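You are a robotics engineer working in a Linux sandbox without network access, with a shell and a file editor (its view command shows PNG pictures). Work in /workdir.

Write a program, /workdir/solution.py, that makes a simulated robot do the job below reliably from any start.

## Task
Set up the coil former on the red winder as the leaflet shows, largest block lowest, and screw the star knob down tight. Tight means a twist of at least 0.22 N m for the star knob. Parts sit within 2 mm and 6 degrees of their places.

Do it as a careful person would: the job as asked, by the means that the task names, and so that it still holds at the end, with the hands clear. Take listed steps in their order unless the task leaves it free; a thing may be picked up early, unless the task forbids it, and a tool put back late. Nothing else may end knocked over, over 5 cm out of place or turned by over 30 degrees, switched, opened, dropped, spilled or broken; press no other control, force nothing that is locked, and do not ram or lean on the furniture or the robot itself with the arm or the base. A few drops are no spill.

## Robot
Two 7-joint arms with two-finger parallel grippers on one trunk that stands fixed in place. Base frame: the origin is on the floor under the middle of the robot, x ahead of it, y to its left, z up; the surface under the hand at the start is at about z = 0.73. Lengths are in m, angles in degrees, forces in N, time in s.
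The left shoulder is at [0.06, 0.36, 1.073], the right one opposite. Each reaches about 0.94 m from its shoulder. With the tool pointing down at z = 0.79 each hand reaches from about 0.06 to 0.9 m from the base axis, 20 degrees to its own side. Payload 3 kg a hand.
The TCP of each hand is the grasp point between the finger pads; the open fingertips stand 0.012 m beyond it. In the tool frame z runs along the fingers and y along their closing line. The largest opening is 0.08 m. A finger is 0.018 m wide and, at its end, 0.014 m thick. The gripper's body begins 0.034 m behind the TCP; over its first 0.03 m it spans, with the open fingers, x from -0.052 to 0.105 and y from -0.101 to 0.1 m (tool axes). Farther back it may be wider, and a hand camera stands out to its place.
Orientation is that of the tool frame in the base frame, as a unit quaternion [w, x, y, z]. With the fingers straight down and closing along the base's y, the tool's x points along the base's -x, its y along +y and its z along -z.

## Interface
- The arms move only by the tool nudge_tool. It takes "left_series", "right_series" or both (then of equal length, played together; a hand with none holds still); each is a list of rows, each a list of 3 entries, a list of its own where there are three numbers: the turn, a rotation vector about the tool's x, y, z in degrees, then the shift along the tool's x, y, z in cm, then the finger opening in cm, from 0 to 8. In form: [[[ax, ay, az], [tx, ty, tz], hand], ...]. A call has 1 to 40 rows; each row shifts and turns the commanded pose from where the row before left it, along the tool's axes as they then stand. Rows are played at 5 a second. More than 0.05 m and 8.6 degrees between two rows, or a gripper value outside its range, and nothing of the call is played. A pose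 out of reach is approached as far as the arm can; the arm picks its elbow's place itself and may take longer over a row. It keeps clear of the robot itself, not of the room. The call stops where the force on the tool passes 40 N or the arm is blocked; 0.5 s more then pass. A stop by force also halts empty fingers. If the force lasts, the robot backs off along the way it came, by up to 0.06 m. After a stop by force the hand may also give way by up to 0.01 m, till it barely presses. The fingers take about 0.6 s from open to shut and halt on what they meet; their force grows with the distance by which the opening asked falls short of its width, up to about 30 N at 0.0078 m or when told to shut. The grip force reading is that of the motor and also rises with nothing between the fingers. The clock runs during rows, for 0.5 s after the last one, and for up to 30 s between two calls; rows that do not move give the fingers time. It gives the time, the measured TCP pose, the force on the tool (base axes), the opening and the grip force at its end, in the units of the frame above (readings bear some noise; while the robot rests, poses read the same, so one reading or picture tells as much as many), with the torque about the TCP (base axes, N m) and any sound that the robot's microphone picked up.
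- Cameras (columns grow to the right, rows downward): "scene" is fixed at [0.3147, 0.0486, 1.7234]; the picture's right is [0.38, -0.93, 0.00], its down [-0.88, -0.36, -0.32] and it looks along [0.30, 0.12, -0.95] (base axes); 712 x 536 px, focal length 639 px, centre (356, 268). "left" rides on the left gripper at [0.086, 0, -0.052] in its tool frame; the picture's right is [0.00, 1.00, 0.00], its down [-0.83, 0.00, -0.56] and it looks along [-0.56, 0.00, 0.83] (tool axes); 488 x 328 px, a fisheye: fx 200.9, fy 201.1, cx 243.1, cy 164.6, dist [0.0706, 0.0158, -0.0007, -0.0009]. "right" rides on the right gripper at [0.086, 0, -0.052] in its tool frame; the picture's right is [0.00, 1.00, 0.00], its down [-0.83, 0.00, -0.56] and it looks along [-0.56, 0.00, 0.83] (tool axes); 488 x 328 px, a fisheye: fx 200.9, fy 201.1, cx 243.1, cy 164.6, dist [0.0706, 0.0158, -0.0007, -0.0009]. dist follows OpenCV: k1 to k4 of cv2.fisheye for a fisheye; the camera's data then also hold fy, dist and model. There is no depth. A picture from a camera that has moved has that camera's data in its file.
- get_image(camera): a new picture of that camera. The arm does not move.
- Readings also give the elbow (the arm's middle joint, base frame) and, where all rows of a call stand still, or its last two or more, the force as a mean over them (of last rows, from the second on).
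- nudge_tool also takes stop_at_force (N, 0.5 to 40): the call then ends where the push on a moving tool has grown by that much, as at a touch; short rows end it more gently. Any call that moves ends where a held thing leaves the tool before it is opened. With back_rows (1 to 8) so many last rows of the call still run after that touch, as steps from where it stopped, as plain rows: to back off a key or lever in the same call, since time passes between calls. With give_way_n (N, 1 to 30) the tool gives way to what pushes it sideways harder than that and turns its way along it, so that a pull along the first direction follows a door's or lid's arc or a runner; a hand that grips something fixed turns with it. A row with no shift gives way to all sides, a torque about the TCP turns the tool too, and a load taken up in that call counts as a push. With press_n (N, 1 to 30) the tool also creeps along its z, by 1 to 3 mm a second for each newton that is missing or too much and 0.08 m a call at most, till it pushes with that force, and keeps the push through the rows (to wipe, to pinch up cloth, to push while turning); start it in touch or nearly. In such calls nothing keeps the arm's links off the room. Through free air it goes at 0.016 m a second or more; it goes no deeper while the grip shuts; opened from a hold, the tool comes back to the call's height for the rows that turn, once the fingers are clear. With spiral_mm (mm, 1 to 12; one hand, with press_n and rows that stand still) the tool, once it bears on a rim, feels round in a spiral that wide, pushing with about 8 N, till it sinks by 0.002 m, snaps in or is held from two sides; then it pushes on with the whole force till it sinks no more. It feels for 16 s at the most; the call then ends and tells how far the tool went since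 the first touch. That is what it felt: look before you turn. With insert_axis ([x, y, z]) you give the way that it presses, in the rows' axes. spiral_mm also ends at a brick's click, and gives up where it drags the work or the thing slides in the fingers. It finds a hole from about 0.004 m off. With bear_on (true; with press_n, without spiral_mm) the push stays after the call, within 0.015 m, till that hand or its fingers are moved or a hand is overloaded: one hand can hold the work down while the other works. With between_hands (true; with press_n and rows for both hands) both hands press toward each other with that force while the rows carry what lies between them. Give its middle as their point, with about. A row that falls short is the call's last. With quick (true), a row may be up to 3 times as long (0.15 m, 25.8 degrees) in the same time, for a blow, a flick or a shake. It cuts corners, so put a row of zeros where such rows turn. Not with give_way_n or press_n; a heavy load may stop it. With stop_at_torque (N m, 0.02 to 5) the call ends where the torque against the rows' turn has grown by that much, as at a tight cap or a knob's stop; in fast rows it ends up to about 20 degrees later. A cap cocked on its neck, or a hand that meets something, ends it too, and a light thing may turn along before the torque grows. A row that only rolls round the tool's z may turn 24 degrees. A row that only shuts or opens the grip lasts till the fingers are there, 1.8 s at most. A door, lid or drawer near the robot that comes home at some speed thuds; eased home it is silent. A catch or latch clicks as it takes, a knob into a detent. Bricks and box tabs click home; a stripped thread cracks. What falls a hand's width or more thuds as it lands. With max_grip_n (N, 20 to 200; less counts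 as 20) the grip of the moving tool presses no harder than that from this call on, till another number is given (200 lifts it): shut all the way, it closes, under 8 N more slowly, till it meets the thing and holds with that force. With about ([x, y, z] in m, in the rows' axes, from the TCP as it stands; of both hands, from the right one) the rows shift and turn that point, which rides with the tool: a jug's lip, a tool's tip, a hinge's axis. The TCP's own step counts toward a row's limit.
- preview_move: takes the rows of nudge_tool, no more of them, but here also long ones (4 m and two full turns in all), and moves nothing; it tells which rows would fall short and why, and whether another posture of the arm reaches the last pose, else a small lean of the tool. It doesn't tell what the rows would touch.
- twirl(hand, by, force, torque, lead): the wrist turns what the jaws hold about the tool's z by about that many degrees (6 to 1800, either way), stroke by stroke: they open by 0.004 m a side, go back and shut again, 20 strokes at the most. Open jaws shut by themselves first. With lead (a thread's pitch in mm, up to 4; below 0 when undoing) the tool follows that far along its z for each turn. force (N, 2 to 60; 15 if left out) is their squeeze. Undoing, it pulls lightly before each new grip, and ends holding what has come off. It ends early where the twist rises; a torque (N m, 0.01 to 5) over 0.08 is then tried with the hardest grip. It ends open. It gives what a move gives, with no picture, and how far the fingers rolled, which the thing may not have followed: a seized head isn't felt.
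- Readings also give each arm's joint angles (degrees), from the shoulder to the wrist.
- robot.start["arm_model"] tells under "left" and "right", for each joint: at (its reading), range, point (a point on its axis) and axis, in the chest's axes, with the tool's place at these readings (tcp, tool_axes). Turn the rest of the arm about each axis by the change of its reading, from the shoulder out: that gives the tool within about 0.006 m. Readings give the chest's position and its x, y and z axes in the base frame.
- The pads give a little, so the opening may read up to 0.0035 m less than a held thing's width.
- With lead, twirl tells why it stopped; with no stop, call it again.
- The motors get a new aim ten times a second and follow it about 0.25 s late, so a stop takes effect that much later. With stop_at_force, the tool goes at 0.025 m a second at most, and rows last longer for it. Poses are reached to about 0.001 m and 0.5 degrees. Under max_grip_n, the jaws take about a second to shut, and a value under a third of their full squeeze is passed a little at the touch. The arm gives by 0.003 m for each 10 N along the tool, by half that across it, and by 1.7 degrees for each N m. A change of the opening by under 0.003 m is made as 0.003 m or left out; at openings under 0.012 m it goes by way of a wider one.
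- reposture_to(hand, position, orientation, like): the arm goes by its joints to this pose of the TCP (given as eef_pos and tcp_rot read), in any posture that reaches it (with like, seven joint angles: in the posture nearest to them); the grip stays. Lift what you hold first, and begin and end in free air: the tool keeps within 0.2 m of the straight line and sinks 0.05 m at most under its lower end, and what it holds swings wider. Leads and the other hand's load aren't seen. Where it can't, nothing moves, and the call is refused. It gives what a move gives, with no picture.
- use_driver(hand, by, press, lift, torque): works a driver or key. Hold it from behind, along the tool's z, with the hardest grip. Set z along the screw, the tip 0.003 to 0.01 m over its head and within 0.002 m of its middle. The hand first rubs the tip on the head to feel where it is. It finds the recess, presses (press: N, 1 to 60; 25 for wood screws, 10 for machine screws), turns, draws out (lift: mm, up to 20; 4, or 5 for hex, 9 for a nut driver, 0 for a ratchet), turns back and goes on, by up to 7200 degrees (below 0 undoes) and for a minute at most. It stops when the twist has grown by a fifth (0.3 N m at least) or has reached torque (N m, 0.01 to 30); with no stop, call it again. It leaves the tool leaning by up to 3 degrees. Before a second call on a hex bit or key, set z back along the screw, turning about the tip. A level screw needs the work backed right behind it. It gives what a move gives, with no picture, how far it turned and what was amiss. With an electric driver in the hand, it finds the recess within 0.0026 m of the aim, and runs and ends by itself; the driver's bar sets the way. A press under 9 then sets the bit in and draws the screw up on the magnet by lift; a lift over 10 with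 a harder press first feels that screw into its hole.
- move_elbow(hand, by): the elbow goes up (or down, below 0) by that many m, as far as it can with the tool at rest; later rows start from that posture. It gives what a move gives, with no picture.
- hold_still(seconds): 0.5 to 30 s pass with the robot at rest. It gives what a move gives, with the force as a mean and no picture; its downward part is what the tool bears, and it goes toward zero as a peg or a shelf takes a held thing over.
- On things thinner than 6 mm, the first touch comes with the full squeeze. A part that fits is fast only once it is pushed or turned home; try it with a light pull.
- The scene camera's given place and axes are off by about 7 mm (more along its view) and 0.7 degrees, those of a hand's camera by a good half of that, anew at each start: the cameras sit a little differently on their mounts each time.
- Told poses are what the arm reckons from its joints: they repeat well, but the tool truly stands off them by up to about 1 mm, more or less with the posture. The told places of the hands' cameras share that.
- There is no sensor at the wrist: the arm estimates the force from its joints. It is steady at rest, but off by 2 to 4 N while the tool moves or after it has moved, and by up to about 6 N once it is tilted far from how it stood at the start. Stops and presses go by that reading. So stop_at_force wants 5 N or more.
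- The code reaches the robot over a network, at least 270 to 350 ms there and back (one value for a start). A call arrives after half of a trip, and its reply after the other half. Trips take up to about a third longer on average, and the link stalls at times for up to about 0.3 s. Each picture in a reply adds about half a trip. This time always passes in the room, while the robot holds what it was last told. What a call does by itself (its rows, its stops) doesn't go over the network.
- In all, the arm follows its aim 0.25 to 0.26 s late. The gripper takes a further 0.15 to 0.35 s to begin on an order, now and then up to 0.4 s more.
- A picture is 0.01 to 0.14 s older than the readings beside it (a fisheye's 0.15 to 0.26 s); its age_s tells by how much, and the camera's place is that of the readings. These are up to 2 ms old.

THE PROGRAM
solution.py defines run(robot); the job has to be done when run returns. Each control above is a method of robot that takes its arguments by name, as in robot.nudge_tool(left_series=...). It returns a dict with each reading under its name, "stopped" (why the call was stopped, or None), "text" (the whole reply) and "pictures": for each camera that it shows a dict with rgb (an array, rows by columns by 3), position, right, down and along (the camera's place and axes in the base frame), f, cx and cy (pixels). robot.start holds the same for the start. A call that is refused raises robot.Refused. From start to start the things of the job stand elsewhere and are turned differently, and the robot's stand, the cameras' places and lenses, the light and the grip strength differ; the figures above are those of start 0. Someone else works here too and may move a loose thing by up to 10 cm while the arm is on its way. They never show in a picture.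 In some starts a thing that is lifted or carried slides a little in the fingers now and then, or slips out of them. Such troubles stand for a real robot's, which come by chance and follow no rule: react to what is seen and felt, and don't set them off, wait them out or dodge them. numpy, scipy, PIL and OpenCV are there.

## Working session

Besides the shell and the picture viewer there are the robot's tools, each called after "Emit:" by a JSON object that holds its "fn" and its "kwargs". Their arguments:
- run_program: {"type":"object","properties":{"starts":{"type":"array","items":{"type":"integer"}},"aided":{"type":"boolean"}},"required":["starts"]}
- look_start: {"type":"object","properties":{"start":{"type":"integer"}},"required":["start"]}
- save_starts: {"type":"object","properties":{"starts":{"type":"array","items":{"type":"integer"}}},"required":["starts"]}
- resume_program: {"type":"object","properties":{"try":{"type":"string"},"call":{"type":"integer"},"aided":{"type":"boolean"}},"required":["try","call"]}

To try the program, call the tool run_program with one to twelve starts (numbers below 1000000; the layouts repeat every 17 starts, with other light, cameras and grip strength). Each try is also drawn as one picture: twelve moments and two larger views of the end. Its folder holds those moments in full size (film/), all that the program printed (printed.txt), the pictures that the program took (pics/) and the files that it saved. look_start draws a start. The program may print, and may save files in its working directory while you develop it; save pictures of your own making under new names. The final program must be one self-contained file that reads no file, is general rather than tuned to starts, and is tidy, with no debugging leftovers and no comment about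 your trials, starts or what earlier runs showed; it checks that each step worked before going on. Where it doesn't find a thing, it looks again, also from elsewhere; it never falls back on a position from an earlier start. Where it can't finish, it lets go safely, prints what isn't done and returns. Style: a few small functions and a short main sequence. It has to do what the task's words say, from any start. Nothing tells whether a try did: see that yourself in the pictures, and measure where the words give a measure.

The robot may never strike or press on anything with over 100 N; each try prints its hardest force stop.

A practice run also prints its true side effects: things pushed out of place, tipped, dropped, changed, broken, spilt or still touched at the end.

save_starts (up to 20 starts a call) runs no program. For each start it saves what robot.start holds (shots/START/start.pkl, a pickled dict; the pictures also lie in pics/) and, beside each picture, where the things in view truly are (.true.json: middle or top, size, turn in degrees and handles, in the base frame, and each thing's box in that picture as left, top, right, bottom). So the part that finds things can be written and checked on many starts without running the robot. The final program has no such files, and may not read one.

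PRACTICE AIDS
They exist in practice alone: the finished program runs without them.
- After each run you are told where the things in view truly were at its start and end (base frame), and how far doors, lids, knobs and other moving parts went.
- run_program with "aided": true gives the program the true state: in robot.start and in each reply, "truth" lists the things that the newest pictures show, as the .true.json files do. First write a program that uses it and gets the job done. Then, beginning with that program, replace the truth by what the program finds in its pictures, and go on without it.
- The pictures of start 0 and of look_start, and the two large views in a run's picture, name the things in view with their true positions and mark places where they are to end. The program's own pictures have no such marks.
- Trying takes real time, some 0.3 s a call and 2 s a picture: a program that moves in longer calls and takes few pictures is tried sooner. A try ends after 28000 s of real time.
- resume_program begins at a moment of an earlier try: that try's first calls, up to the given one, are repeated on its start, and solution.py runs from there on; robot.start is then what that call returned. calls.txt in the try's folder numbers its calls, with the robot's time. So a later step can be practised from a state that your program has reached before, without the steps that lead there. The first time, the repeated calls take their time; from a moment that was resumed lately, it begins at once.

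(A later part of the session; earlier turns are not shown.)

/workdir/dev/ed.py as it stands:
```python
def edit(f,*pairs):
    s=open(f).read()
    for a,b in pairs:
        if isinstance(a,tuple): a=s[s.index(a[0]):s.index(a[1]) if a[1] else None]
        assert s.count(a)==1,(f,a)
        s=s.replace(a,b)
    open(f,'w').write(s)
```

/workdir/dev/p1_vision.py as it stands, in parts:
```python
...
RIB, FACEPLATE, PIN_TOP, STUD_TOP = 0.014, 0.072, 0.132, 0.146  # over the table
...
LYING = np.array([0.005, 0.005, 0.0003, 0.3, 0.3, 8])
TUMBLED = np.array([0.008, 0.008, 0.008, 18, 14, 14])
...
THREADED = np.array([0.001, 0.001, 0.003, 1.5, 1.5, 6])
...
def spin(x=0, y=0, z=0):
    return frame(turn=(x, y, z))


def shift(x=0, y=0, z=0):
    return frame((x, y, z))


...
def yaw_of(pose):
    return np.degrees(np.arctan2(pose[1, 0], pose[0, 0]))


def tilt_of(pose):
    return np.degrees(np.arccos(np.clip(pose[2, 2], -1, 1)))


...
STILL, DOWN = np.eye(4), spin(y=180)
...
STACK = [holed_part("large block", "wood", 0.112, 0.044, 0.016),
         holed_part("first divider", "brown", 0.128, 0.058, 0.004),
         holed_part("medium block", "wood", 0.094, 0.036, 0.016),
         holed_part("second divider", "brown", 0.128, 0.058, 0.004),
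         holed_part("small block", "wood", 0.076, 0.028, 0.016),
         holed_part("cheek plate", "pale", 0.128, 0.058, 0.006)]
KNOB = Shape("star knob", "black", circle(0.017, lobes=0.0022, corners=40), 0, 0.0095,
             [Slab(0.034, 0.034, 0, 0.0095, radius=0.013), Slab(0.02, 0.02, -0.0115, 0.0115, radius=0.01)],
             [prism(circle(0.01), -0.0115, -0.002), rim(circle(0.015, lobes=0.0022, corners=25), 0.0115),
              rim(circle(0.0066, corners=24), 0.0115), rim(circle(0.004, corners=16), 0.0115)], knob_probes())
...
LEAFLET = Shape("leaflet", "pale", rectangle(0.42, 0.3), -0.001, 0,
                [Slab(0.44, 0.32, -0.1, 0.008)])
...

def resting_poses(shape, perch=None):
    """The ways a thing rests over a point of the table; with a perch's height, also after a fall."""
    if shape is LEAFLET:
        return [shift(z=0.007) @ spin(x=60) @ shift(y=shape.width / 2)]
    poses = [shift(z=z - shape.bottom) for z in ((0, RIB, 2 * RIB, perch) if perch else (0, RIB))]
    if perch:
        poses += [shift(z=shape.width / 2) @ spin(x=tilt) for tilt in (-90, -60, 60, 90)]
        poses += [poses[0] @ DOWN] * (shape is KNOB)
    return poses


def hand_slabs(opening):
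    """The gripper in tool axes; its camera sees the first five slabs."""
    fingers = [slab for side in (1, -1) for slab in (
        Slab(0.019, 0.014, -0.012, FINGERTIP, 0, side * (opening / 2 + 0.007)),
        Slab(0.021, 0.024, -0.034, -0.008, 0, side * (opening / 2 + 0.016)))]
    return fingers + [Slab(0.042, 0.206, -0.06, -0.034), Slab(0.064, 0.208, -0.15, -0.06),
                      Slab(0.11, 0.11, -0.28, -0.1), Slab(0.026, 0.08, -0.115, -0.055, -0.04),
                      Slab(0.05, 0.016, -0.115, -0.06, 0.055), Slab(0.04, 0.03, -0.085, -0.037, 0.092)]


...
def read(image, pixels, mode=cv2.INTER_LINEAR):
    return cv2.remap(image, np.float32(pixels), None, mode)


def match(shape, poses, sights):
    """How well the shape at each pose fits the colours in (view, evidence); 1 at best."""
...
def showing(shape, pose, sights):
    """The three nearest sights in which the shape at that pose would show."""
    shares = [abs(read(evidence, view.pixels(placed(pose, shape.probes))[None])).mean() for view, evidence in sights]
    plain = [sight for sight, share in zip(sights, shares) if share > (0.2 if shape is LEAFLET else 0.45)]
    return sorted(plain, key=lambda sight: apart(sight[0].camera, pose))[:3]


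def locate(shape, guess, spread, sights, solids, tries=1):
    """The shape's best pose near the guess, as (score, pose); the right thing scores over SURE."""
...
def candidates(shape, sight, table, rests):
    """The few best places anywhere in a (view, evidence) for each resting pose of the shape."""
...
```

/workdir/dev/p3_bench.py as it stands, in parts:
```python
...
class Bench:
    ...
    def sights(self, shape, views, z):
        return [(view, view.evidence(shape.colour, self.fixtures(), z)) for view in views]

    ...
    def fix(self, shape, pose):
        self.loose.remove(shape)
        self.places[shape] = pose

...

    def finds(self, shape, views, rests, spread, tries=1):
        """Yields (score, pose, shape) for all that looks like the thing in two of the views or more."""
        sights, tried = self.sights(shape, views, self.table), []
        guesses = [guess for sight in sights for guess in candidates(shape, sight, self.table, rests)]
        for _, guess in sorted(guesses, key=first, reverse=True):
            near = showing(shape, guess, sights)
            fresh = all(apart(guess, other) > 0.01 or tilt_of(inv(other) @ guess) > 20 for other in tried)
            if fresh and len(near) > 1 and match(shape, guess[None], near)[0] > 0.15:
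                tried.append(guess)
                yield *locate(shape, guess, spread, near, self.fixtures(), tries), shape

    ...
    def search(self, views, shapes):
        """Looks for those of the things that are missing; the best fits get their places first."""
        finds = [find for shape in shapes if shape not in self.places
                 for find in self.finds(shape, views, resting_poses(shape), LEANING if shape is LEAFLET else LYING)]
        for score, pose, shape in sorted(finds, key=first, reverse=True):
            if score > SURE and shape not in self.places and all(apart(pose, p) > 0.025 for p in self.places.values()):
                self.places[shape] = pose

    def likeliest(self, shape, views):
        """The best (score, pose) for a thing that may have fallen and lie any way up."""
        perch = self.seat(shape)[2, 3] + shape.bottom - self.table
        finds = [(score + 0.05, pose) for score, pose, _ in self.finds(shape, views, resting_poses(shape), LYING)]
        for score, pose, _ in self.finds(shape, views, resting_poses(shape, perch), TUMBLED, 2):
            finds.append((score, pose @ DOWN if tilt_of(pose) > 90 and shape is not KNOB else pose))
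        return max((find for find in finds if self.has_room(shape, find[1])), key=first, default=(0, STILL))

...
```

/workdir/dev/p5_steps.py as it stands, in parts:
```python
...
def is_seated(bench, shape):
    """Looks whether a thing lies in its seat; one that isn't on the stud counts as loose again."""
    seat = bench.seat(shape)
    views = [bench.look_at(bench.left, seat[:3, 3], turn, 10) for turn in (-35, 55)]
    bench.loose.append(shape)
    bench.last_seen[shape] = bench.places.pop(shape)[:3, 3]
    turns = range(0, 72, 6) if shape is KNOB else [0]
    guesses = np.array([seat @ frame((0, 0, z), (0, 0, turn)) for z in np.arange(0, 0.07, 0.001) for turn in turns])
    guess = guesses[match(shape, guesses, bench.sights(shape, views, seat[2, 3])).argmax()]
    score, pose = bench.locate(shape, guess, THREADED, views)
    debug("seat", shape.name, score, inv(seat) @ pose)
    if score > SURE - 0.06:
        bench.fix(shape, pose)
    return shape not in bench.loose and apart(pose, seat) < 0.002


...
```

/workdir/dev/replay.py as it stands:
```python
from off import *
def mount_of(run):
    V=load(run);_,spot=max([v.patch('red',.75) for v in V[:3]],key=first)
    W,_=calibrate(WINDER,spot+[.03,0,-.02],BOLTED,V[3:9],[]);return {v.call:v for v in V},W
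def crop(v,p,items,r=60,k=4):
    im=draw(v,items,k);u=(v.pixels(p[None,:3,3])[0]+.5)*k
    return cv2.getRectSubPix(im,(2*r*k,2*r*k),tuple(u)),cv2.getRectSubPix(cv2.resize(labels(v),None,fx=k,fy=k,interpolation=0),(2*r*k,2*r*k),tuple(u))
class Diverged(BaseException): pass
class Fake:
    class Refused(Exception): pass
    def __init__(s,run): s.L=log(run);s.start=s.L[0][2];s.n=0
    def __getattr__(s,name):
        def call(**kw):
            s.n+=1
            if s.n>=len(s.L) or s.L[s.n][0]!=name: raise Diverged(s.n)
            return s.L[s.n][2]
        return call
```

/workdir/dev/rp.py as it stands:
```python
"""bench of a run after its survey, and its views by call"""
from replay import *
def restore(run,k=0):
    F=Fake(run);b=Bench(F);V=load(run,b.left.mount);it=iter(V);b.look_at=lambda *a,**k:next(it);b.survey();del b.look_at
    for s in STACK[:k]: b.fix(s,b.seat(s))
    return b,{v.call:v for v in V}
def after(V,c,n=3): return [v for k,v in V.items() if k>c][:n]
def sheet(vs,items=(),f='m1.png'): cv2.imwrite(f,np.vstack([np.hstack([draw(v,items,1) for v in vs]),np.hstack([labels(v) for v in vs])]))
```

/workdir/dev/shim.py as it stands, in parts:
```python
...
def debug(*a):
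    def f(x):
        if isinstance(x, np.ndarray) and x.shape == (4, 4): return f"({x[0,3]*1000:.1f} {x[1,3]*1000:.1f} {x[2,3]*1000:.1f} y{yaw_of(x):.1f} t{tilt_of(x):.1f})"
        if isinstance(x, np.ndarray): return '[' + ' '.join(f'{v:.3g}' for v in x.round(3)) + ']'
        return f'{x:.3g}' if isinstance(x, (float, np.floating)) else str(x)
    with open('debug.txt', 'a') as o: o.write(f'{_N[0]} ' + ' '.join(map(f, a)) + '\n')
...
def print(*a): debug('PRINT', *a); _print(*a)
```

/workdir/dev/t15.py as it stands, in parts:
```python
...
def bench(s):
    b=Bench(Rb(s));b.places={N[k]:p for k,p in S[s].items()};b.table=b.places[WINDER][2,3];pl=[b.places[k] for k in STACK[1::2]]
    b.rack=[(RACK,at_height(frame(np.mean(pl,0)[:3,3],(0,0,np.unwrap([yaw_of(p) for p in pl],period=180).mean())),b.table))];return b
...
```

View /workdir/dev/m1.png

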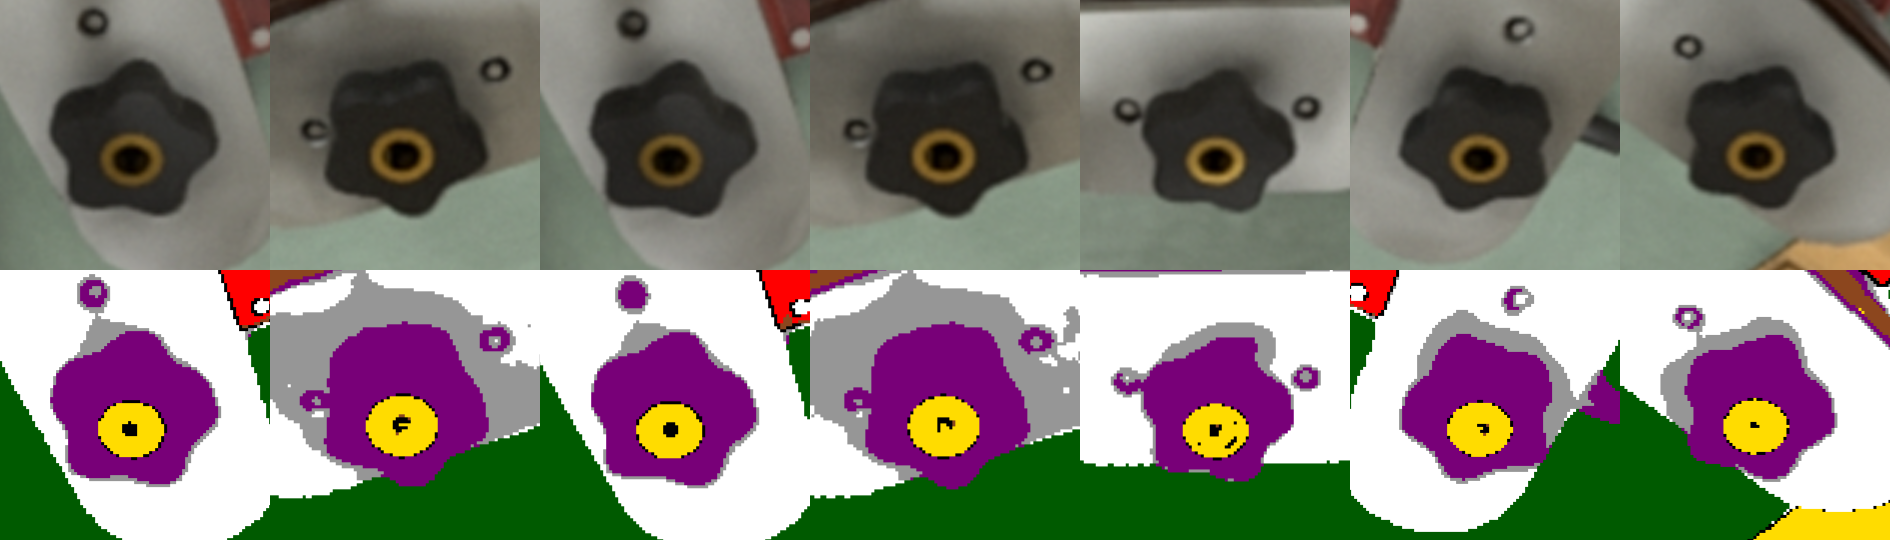

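View /workdir/dev/m2.png

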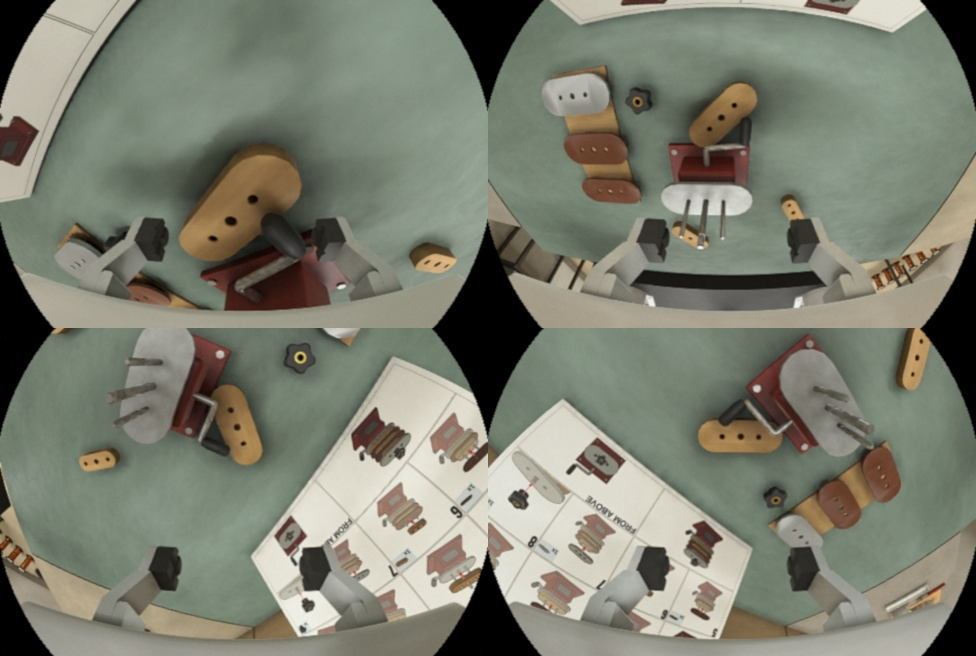

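```bash
cd /workdir/dev; python3 - <<'E'
import re,glob,numpy as np
R={}
for f in sorted(glob.glob('/workdir/runs/*/debug.txt')):
    T=open(f).read().split('\n')
    for i,l in enumerate(T):
        m=re.search(r' seat (\D+) (\S+) \((\S+) (\S+) (\S+) y',l)
        if m and f>'/workdir/runs/016': R.setdefault(m.group(1),[]).append(list(map(float,m.groups()[1:])))
        if 'has been moved' in l or 'no longer' in l and 'start2' not in f:
            a=[x for x in T[:i] if ' grip ' in x][-1];b=[x for x in T[i:] if ' likeliest ' in x or ' grip ' in x][:1]
            print(f.split('/')[3],l.split(':')[1],a[a.index('['):][:14],b[0][:60] if b else '')
for k,v in R.items():
    v=np.array(v);print(k,len(v),'score',np.sort(v[:,0])[:6],np.median(v[:,0]),'z',np.sort(v[:,3])[[0,1,2,-3,-2,-1]],'xy',np.hypot(v[:,1],v[:,2]).max().round(1))
E
cat > t33.py <<'E'
from rp import *
b,V=restore('025_start57',6);del b.places[KNOB]
seat=b.seat(KNOB);vs=after(V,240)
S=b.sights(KNOB,vs,b.table)
for s in S: print(match(KNOB,np.array([seat@spin(z=t) for t in range(0,72,12)]),[s]), len(showing(KNOB,seat,[s])),[(round(c,2),sp(p)) for c,p in candidates(KNOB,s,b.table,[shift(z=seat[2,3]-b.table)])])
S=b.sights(KNOB,vs,seat[2,3])
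for s in S: print(match(KNOB,np.array([seat@spin(z=t) for t in range(0,72,12)]),[s]))
E
python3 t33.py
```

```text
014_start35  the star knob is no longer where it was. [0.578 0.135 0 220 grip left 1.77 [0.578 0.136 0.749 42.2 -24 0] 0.053 [0 0
014_start35  the star knob is no longer where it was. [0.578 0.136 0 230 grip left 1.61 [0.578 0.135 0.749 43.3 -24 -0] 0.053 [0 
014_start35  the star knob is no longer where it was. [0.578 0.136 0 240 grip left 1.78 [0.578 0.136 0.749 42.4 -24 0] 0.053 [0 0
014_start35  the star knob is no longer where it was. [0.578 0.136 0 250 grip left 0 [0.598 0.076 0.75 42.6 0 -0] 0.053 [0 0 0]
014_start36  the star knob is no longer where it was. [0.614 0.002 0 232 grip left 1 [0.613 0.002 0.75 30 -16 -0] 0.053 [0 0 0]
014_start36  the star knob is no longer where it was. [0.614 0.002 0 244 grip left 1 [0.613 0.002 0.75 30.8 -16 0] 0.053 [0 0 0]
014_start36  the star knob is no longer where it was. [0.614 0.002 0 254 grip left 1 [0.613 0.002 0.75 31.1 -16 -0] 0.053 [0 0 0]
014_start36  the star knob is no longer where it was. [0.613 0.002 0 266 grip left 0 [0.548 -0.031 0.75 38.7 -0 -0] 0.053 [0 0 0]
014_start36  the star knob is no longer where it was. [0.481 -0.042  316 grip left 0 [0.481 -0.042 0.75 39 -0 -0] 0.053 [0 0 0]
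016_start39  the star knob is no longer where it was. [0.54 -0.1 0.7 
016_start40  the star knob has been moved. [0.419 -0.069  230 grip left 0.0141 [0.457 -0.144 0.75 -91.2 -0 -0] 0.055 [
[0. 0. 0. 0. 0. 0.] 0 [(np.float64(0.68), '[492.    0.  875.5] yaw -144.0 tilt 0.0'), (np.float64(0.67), '[492.   66.  875.5] yaw -126.0 tilt 0.0'), (np.float64(0.67), '[ 486.  -174.   875.5] yaw -180.0 tilt 0.0')]
[0. 0. 0. 0. 0. 0.] 0 [(np.float64(0.74), '[ 432.  -270.   875.5] yaw -144.0 tilt 0.0'), (np.float64(0.73), '[426.  -48.  875.5] yaw -180.0 tilt 0.0'), (np.float64(0.64), '[414.  -84.  875.5] yaw -162.0 tilt 0.0')]
[0. 0. 0. 0. 0. 0.] 0 [(np.float64(0.53), '[ 870.  -150.   875.5] yaw -144.0 tilt 0.0')]
[0.84 0.87 0.83 0.86 0.83 0.83]
[0.72 0.73 0.68 0.7  0.74 0.76]
[0.76 0.76 0.7  0.73 0.76 0.75]Traceback (most recent call last):
  File "<stdin>", line 10, in <module>
IndexError: list index out of range
```

```bash
cd /workdir/dev; python3 - <<'E'
from ed import edit
edit('p1_vision.py',(("def resting_poses","def hand_slabs"),'''def resting_poses(shape, fallen=False):
    """The ways a thing rests over a point of the table."""
    if shape is LEAFLET:
        return [shift(z=0.007) @ spin(x=60) @ shift(y=shape.width / 2)]
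    poses = [shift(z=z - shape.bottom) for z in (0, RIB, 2 * RIB)[:2 + fallen]]
    if fallen:
        poses += [shift(z=shape.width / 2) @ spin(x=tilt) for tilt in (-90, -60, 60, 90)]
        poses += [poses[0] @ DOWN] * (shape is KNOB)
    return poses


'''))
edit('p3_bench.py',(("    def finds(","        for _, guess in sorted"),'''    def finds(self, shape, views, rests, spread, tries=1, level=0):
        """Yields (score, pose, shape) for all that looks like the thing in two of the views or more."""
        sights, tried = self.sights(shape, views, self.table + level), []
        guesses = [guess for sight in sights for guess in candidates(shape, sight, self.table + level, rests)]
'''),
(("        perch = self.seat","        return max((find for"),'''        perch, flat = self.seat(shape)[2, 3] + shape.bottom - self.table, resting_poses(shape)
        finds = [(score + 0.05, pose) for score, pose, _ in self.finds(shape, views, flat, LYING)]
        for level, rests in ((0, resting_poses(shape, True)), (perch, flat), (PIN_TOP, flat[:1])):
            for score, pose, _ in self.finds(shape, views, rests, TUMBLED, 2, level):
                finds.append((score, pose @ DOWN if tilt_of(pose) > 90 and shape is not KNOB else pose))
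'''))
edit('p5_steps.py',(("    turns = range(0, 72, 6)",'    debug("seat"'),'''    guesses = np.array([seat @ shift(z=z) for z in np.arange(0, 0.07, 0.001)])
    guess = guesses[match(shape, guesses, bench.sights(shape, views, seat[2, 3])).argmax()]
    turns = range(0, 72, 12) if shape is KNOB else [0]
    score, pose = max((bench.locate(shape, guess @ spin(z=turn), THREADED, views) for turn in turns), key=first)
'''))
E
cat > t42.py <<'E'
"""replays the seat checks"""
from rp import *
import re
G=is_seated.__globals__;A=[*STACK,KNOB];names=[s.name for s in A]
for f in sorted(glob.glob('/workdir/runs/025*/debug.txt')+glob.glob('/workdir/runs/016*/debug.txt'))[int(sys.argv[1])::2]:
    run=f.split('/')[3];b,V=restore(run,0);o=[]
    for l in open(f):
        m=re.search(r'(\d+) seat (\D+) (\S+) \((\S+) (\S+) (\S+) y',l)
        if m:
            k=names.index(m.group(2));sh=A[k];c=int(m.group(1))
            if sh in b.loose: b.fix(sh,b.seat(sh))
            if sh is not KNOB: o.append(f'{float(m.group(3)):.2f}/{m.group(6)}');continue
            it=iter([v for n,v in V.items() if n<=c][-2:]);b.look_at=lambda *a,**k:next(it)
            G['debug']=lambda _,n,s,p:o.append(f'| {m.group(3)}/{m.group(6)} > {s:.2f}/{p[2,3]*1000:.1f} xy{norm(p[:2,3])*1000:.1f} y{yaw_of(p)%72:.0f}')
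            is_seated(b,sh)
    print(run[4:],*o)
E
(python3 t42.py 0 > a.txt & python3 t42.py 1 > b.txt; wait); cat a.txt b.txt
```

```text
start37 0.83/-0.3 0.85/-0.6 0.81/0.3 0.76/-0.4 0.78/0.0 0.87/-0.5 | 0.754/-0.1 > 0.75/-0.0 xy0.2 y48 | 0.777/-0.6 > 0.76/-0.5 xy0.2 y41 | 0.792/-0.3 > 0.76/-0.1 xy0.2 y41
start39 0.85/-0.2 0.81/0.0 0.78/-0.2 0.79/-0.2 0.76/-0.4 0.83/-0.0
start41 0.83/-0.0 0.84/-0.2 0.80/0.1 0.82/-0.1 0.78/-0.3 0.86/-0.4 | 0.833/-0.2 > 0.83/-0.2 xy0.3 y13 | 0.836/-0.3 > 0.84/-0.2 xy0.4 y69
start44 0.84/-0.2 0.83/-0.8 0.81/0.1 0.75/-0.1 0.74/0.1 0.87/-0.6 | 0.779/-0.5 > 0.75/-0.4 xy0.2 y13 | 0.777/-0.2 > 0.74/-0.2 xy0.3 y12 | 0.801/-0.4 > 0.76/-0.3 xy0.5 y11 | 0.792/-0.4 > 0.76/-0.3 xy0.3 y11 | 0.773/-0.2 > 0.74/-0.2 xy0.1 y7 | 0.791/-0.6 > 0.74/-0.6 xy0.1 y7
start46 0.83/-0.5 0.83/-0.4 0.80/-0.2 0.79/-0.4 0.78/-0.2 0.87/-0.3 | 0.761/-0.6 > 0.78/-0.6 xy0.5 y16 | 0.776/-0.3 > 0.78/-0.2 xy0.4 y5
start49 0.82/-0.4 0.84/-0.1 0.77/0.1 0.80/-0.2 0.81/0.1 0.88/-0.5 | 0.813/-0.3 > 0.81/-0.1 xy0.0 y9 | 0.82/-0.3 > 0.82/-0.1 xy0.4 y71
start51 0.85/0.2 0.82/0.0 0.86/0.6 0.79/-0.2 0.81/-0.2 0.84/-0.1 | 0.765/0.2 > 0.76/0.2 xy0.2 y43 | 0.749/-0.1 > 0.75/-0.1 xy0.2 y39
start53 0.84/0.3 0.81/0.5 0.82/-0.2 0.78/-0.1 0.84/-0.0 0.84/-0.3 | 0.749/-0.5 > 0.75/-0.5 xy0.2 y48 | 0.76/-0.1 > 0.76/-0.1 xy0.2 y46
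start56 0.83/0.1 0.80/0.0 0.82/0.0 0.75/-0.2 0.84/0.4 0.80/-0.3 | 0.776/-0.0 > 0.78/-0.0 xy0.1 y48 | 0.773/0.1 > 0.78/0.1 xy0.1 y42
start59 0.82/0.4 0.82/0.3 0.84/0.6 0.78/-0.1 0.84/0.1 0.84/-0.2 | 0.764/0.1 > 0.77/0.1 xy0.3 y37 | 0.772/-0.1 > 0.77/-0.1 xy0.4 y29
start62 0.84/0.0 0.82/0.1 0.84/-0.3 0.76/-0.3 0.82/-0.3 0.86/-0.3
start64 0.80/-0.3 0.81/-0.2 0.84/-0.6 0.77/-0.5 0.84/-0.9 0.85/-0.2 | 0.747/-0.2 > 0.75/-0.2 xy0.1 y13 | 0.747/-0.6 > 0.75/-0.6 xy0.1 y7
start38 0.82/-0.2 0.84/0.2 0.82/0.2 0.75/-0.2 0.78/0.1 0.86/-0.3 | 0.808/-0.4 > 0.81/-0.3 xy0.3 y8 | 0.765/-0.4 > 0.76/-0.4 xy0.3 y66
start40 0.85/-0.2 0.83/-0.4 0.85/-0.2 0.76/-0.5 0.82/-0.4 0.85/-0.6 | 0.747/-0.5 > 0.78/-0.4 xy0.2 y9 | 0.772/-0.5 > 0.77/-0.4 xy0.2 y0
start43 0.86/-0.1 0.82/-0.4 0.85/0.1 0.82/0.0 0.83/-0.3 0.83/-1.1 | 0.762/-0.3 > 0.79/-0.3 xy0.1 y47 | 0.74/-0.6 > 0.78/-0.6 xy0.3 y32 | 0.754/-0.3 > 0.79/-0.1 xy0.3 y19
start45 0.84/-0.4 0.85/0.0 0.83/-0.4 0.79/-0.3 0.85/-0.3 0.85/-0.3 | 0.774/-0.3 > 0.81/-0.2 xy0.2 y1 | 0.802/-0.6 > 0.80/-0.5 xy0.2 y67
start47 0.79/0.0 0.83/-0.2 0.84/0.6 0.81/-0.1 0.85/0.5 0.79/-0.6 | 0.778/0.1 > 0.75/0.2 xy0.3 y7 | 0.786/0.0 > 0.75/0.1 xy0.1 y65
start50 0.82/-0.9 0.81/-0.0 0.84/0.0 0.82/0.0 0.84/0.2 0.85/-0.1
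start52 0.78/-0.6 0.78/-0.2 0.78/-0.2 0.72/-0.7 0.78/-0.2 0.79/-0.5 | 0.729/-1.4 > 0.73/-1.4 xy0.3 y45 | 0.733/-1.0 > 0.73/-1.0 xy0.3 y38
start54 0.76/-0.2 0.74/-0.6 0.81/0.2 0.73/-0.1 0.81/0.2 0.81/-0.4 | 0.73/-0.4 > 0.73/-0.4 xy0.1 y50 | 0.738/-0.5 > 0.75/-0.5 xy0.2 y44
start57 0.83/-0.9 0.77/-1.0 0.80/-1.1 0.76/-1.3 0.81/-1.0 0.81/-1.5 | 0.741/-1.9 > 0.74/-1.8 xy0.8 y7 | 0.503/-1.0 > 0.73/-1.1 xy0.8 y5
start61 0.79/0.2 0.80/0.2 0.81/0.1 0.77/-0.3 0.77/-0.9 0.82/-0.0 | 0.763/-0.1 > 0.77/-0.1 xy0.2 y4 | 0.737/-0.6 > 0.74/-0.6 xy0.0 y1
start63 0.74/-1.0 0.70/-0.8 0.79/-0.2 0.72/-1.3 0.79/-0.0 0.77/-0.9 | 0.709/-0.2 > 0.72/-0.2 xy0.4 y42 | 0.715/-0.5 > 0.73/-0.5 xy0.2 y37
start66 0.81/0.1 0.78/-0.1 0.79/0.0 0.79/0.1 0.79/0.1 0.82/-0.2 | 0.802/0.3 > 0.81/0.3 xy0.3 y5 | 0.79/0.1 > 0.79/0.0 xy0.2 y71
```

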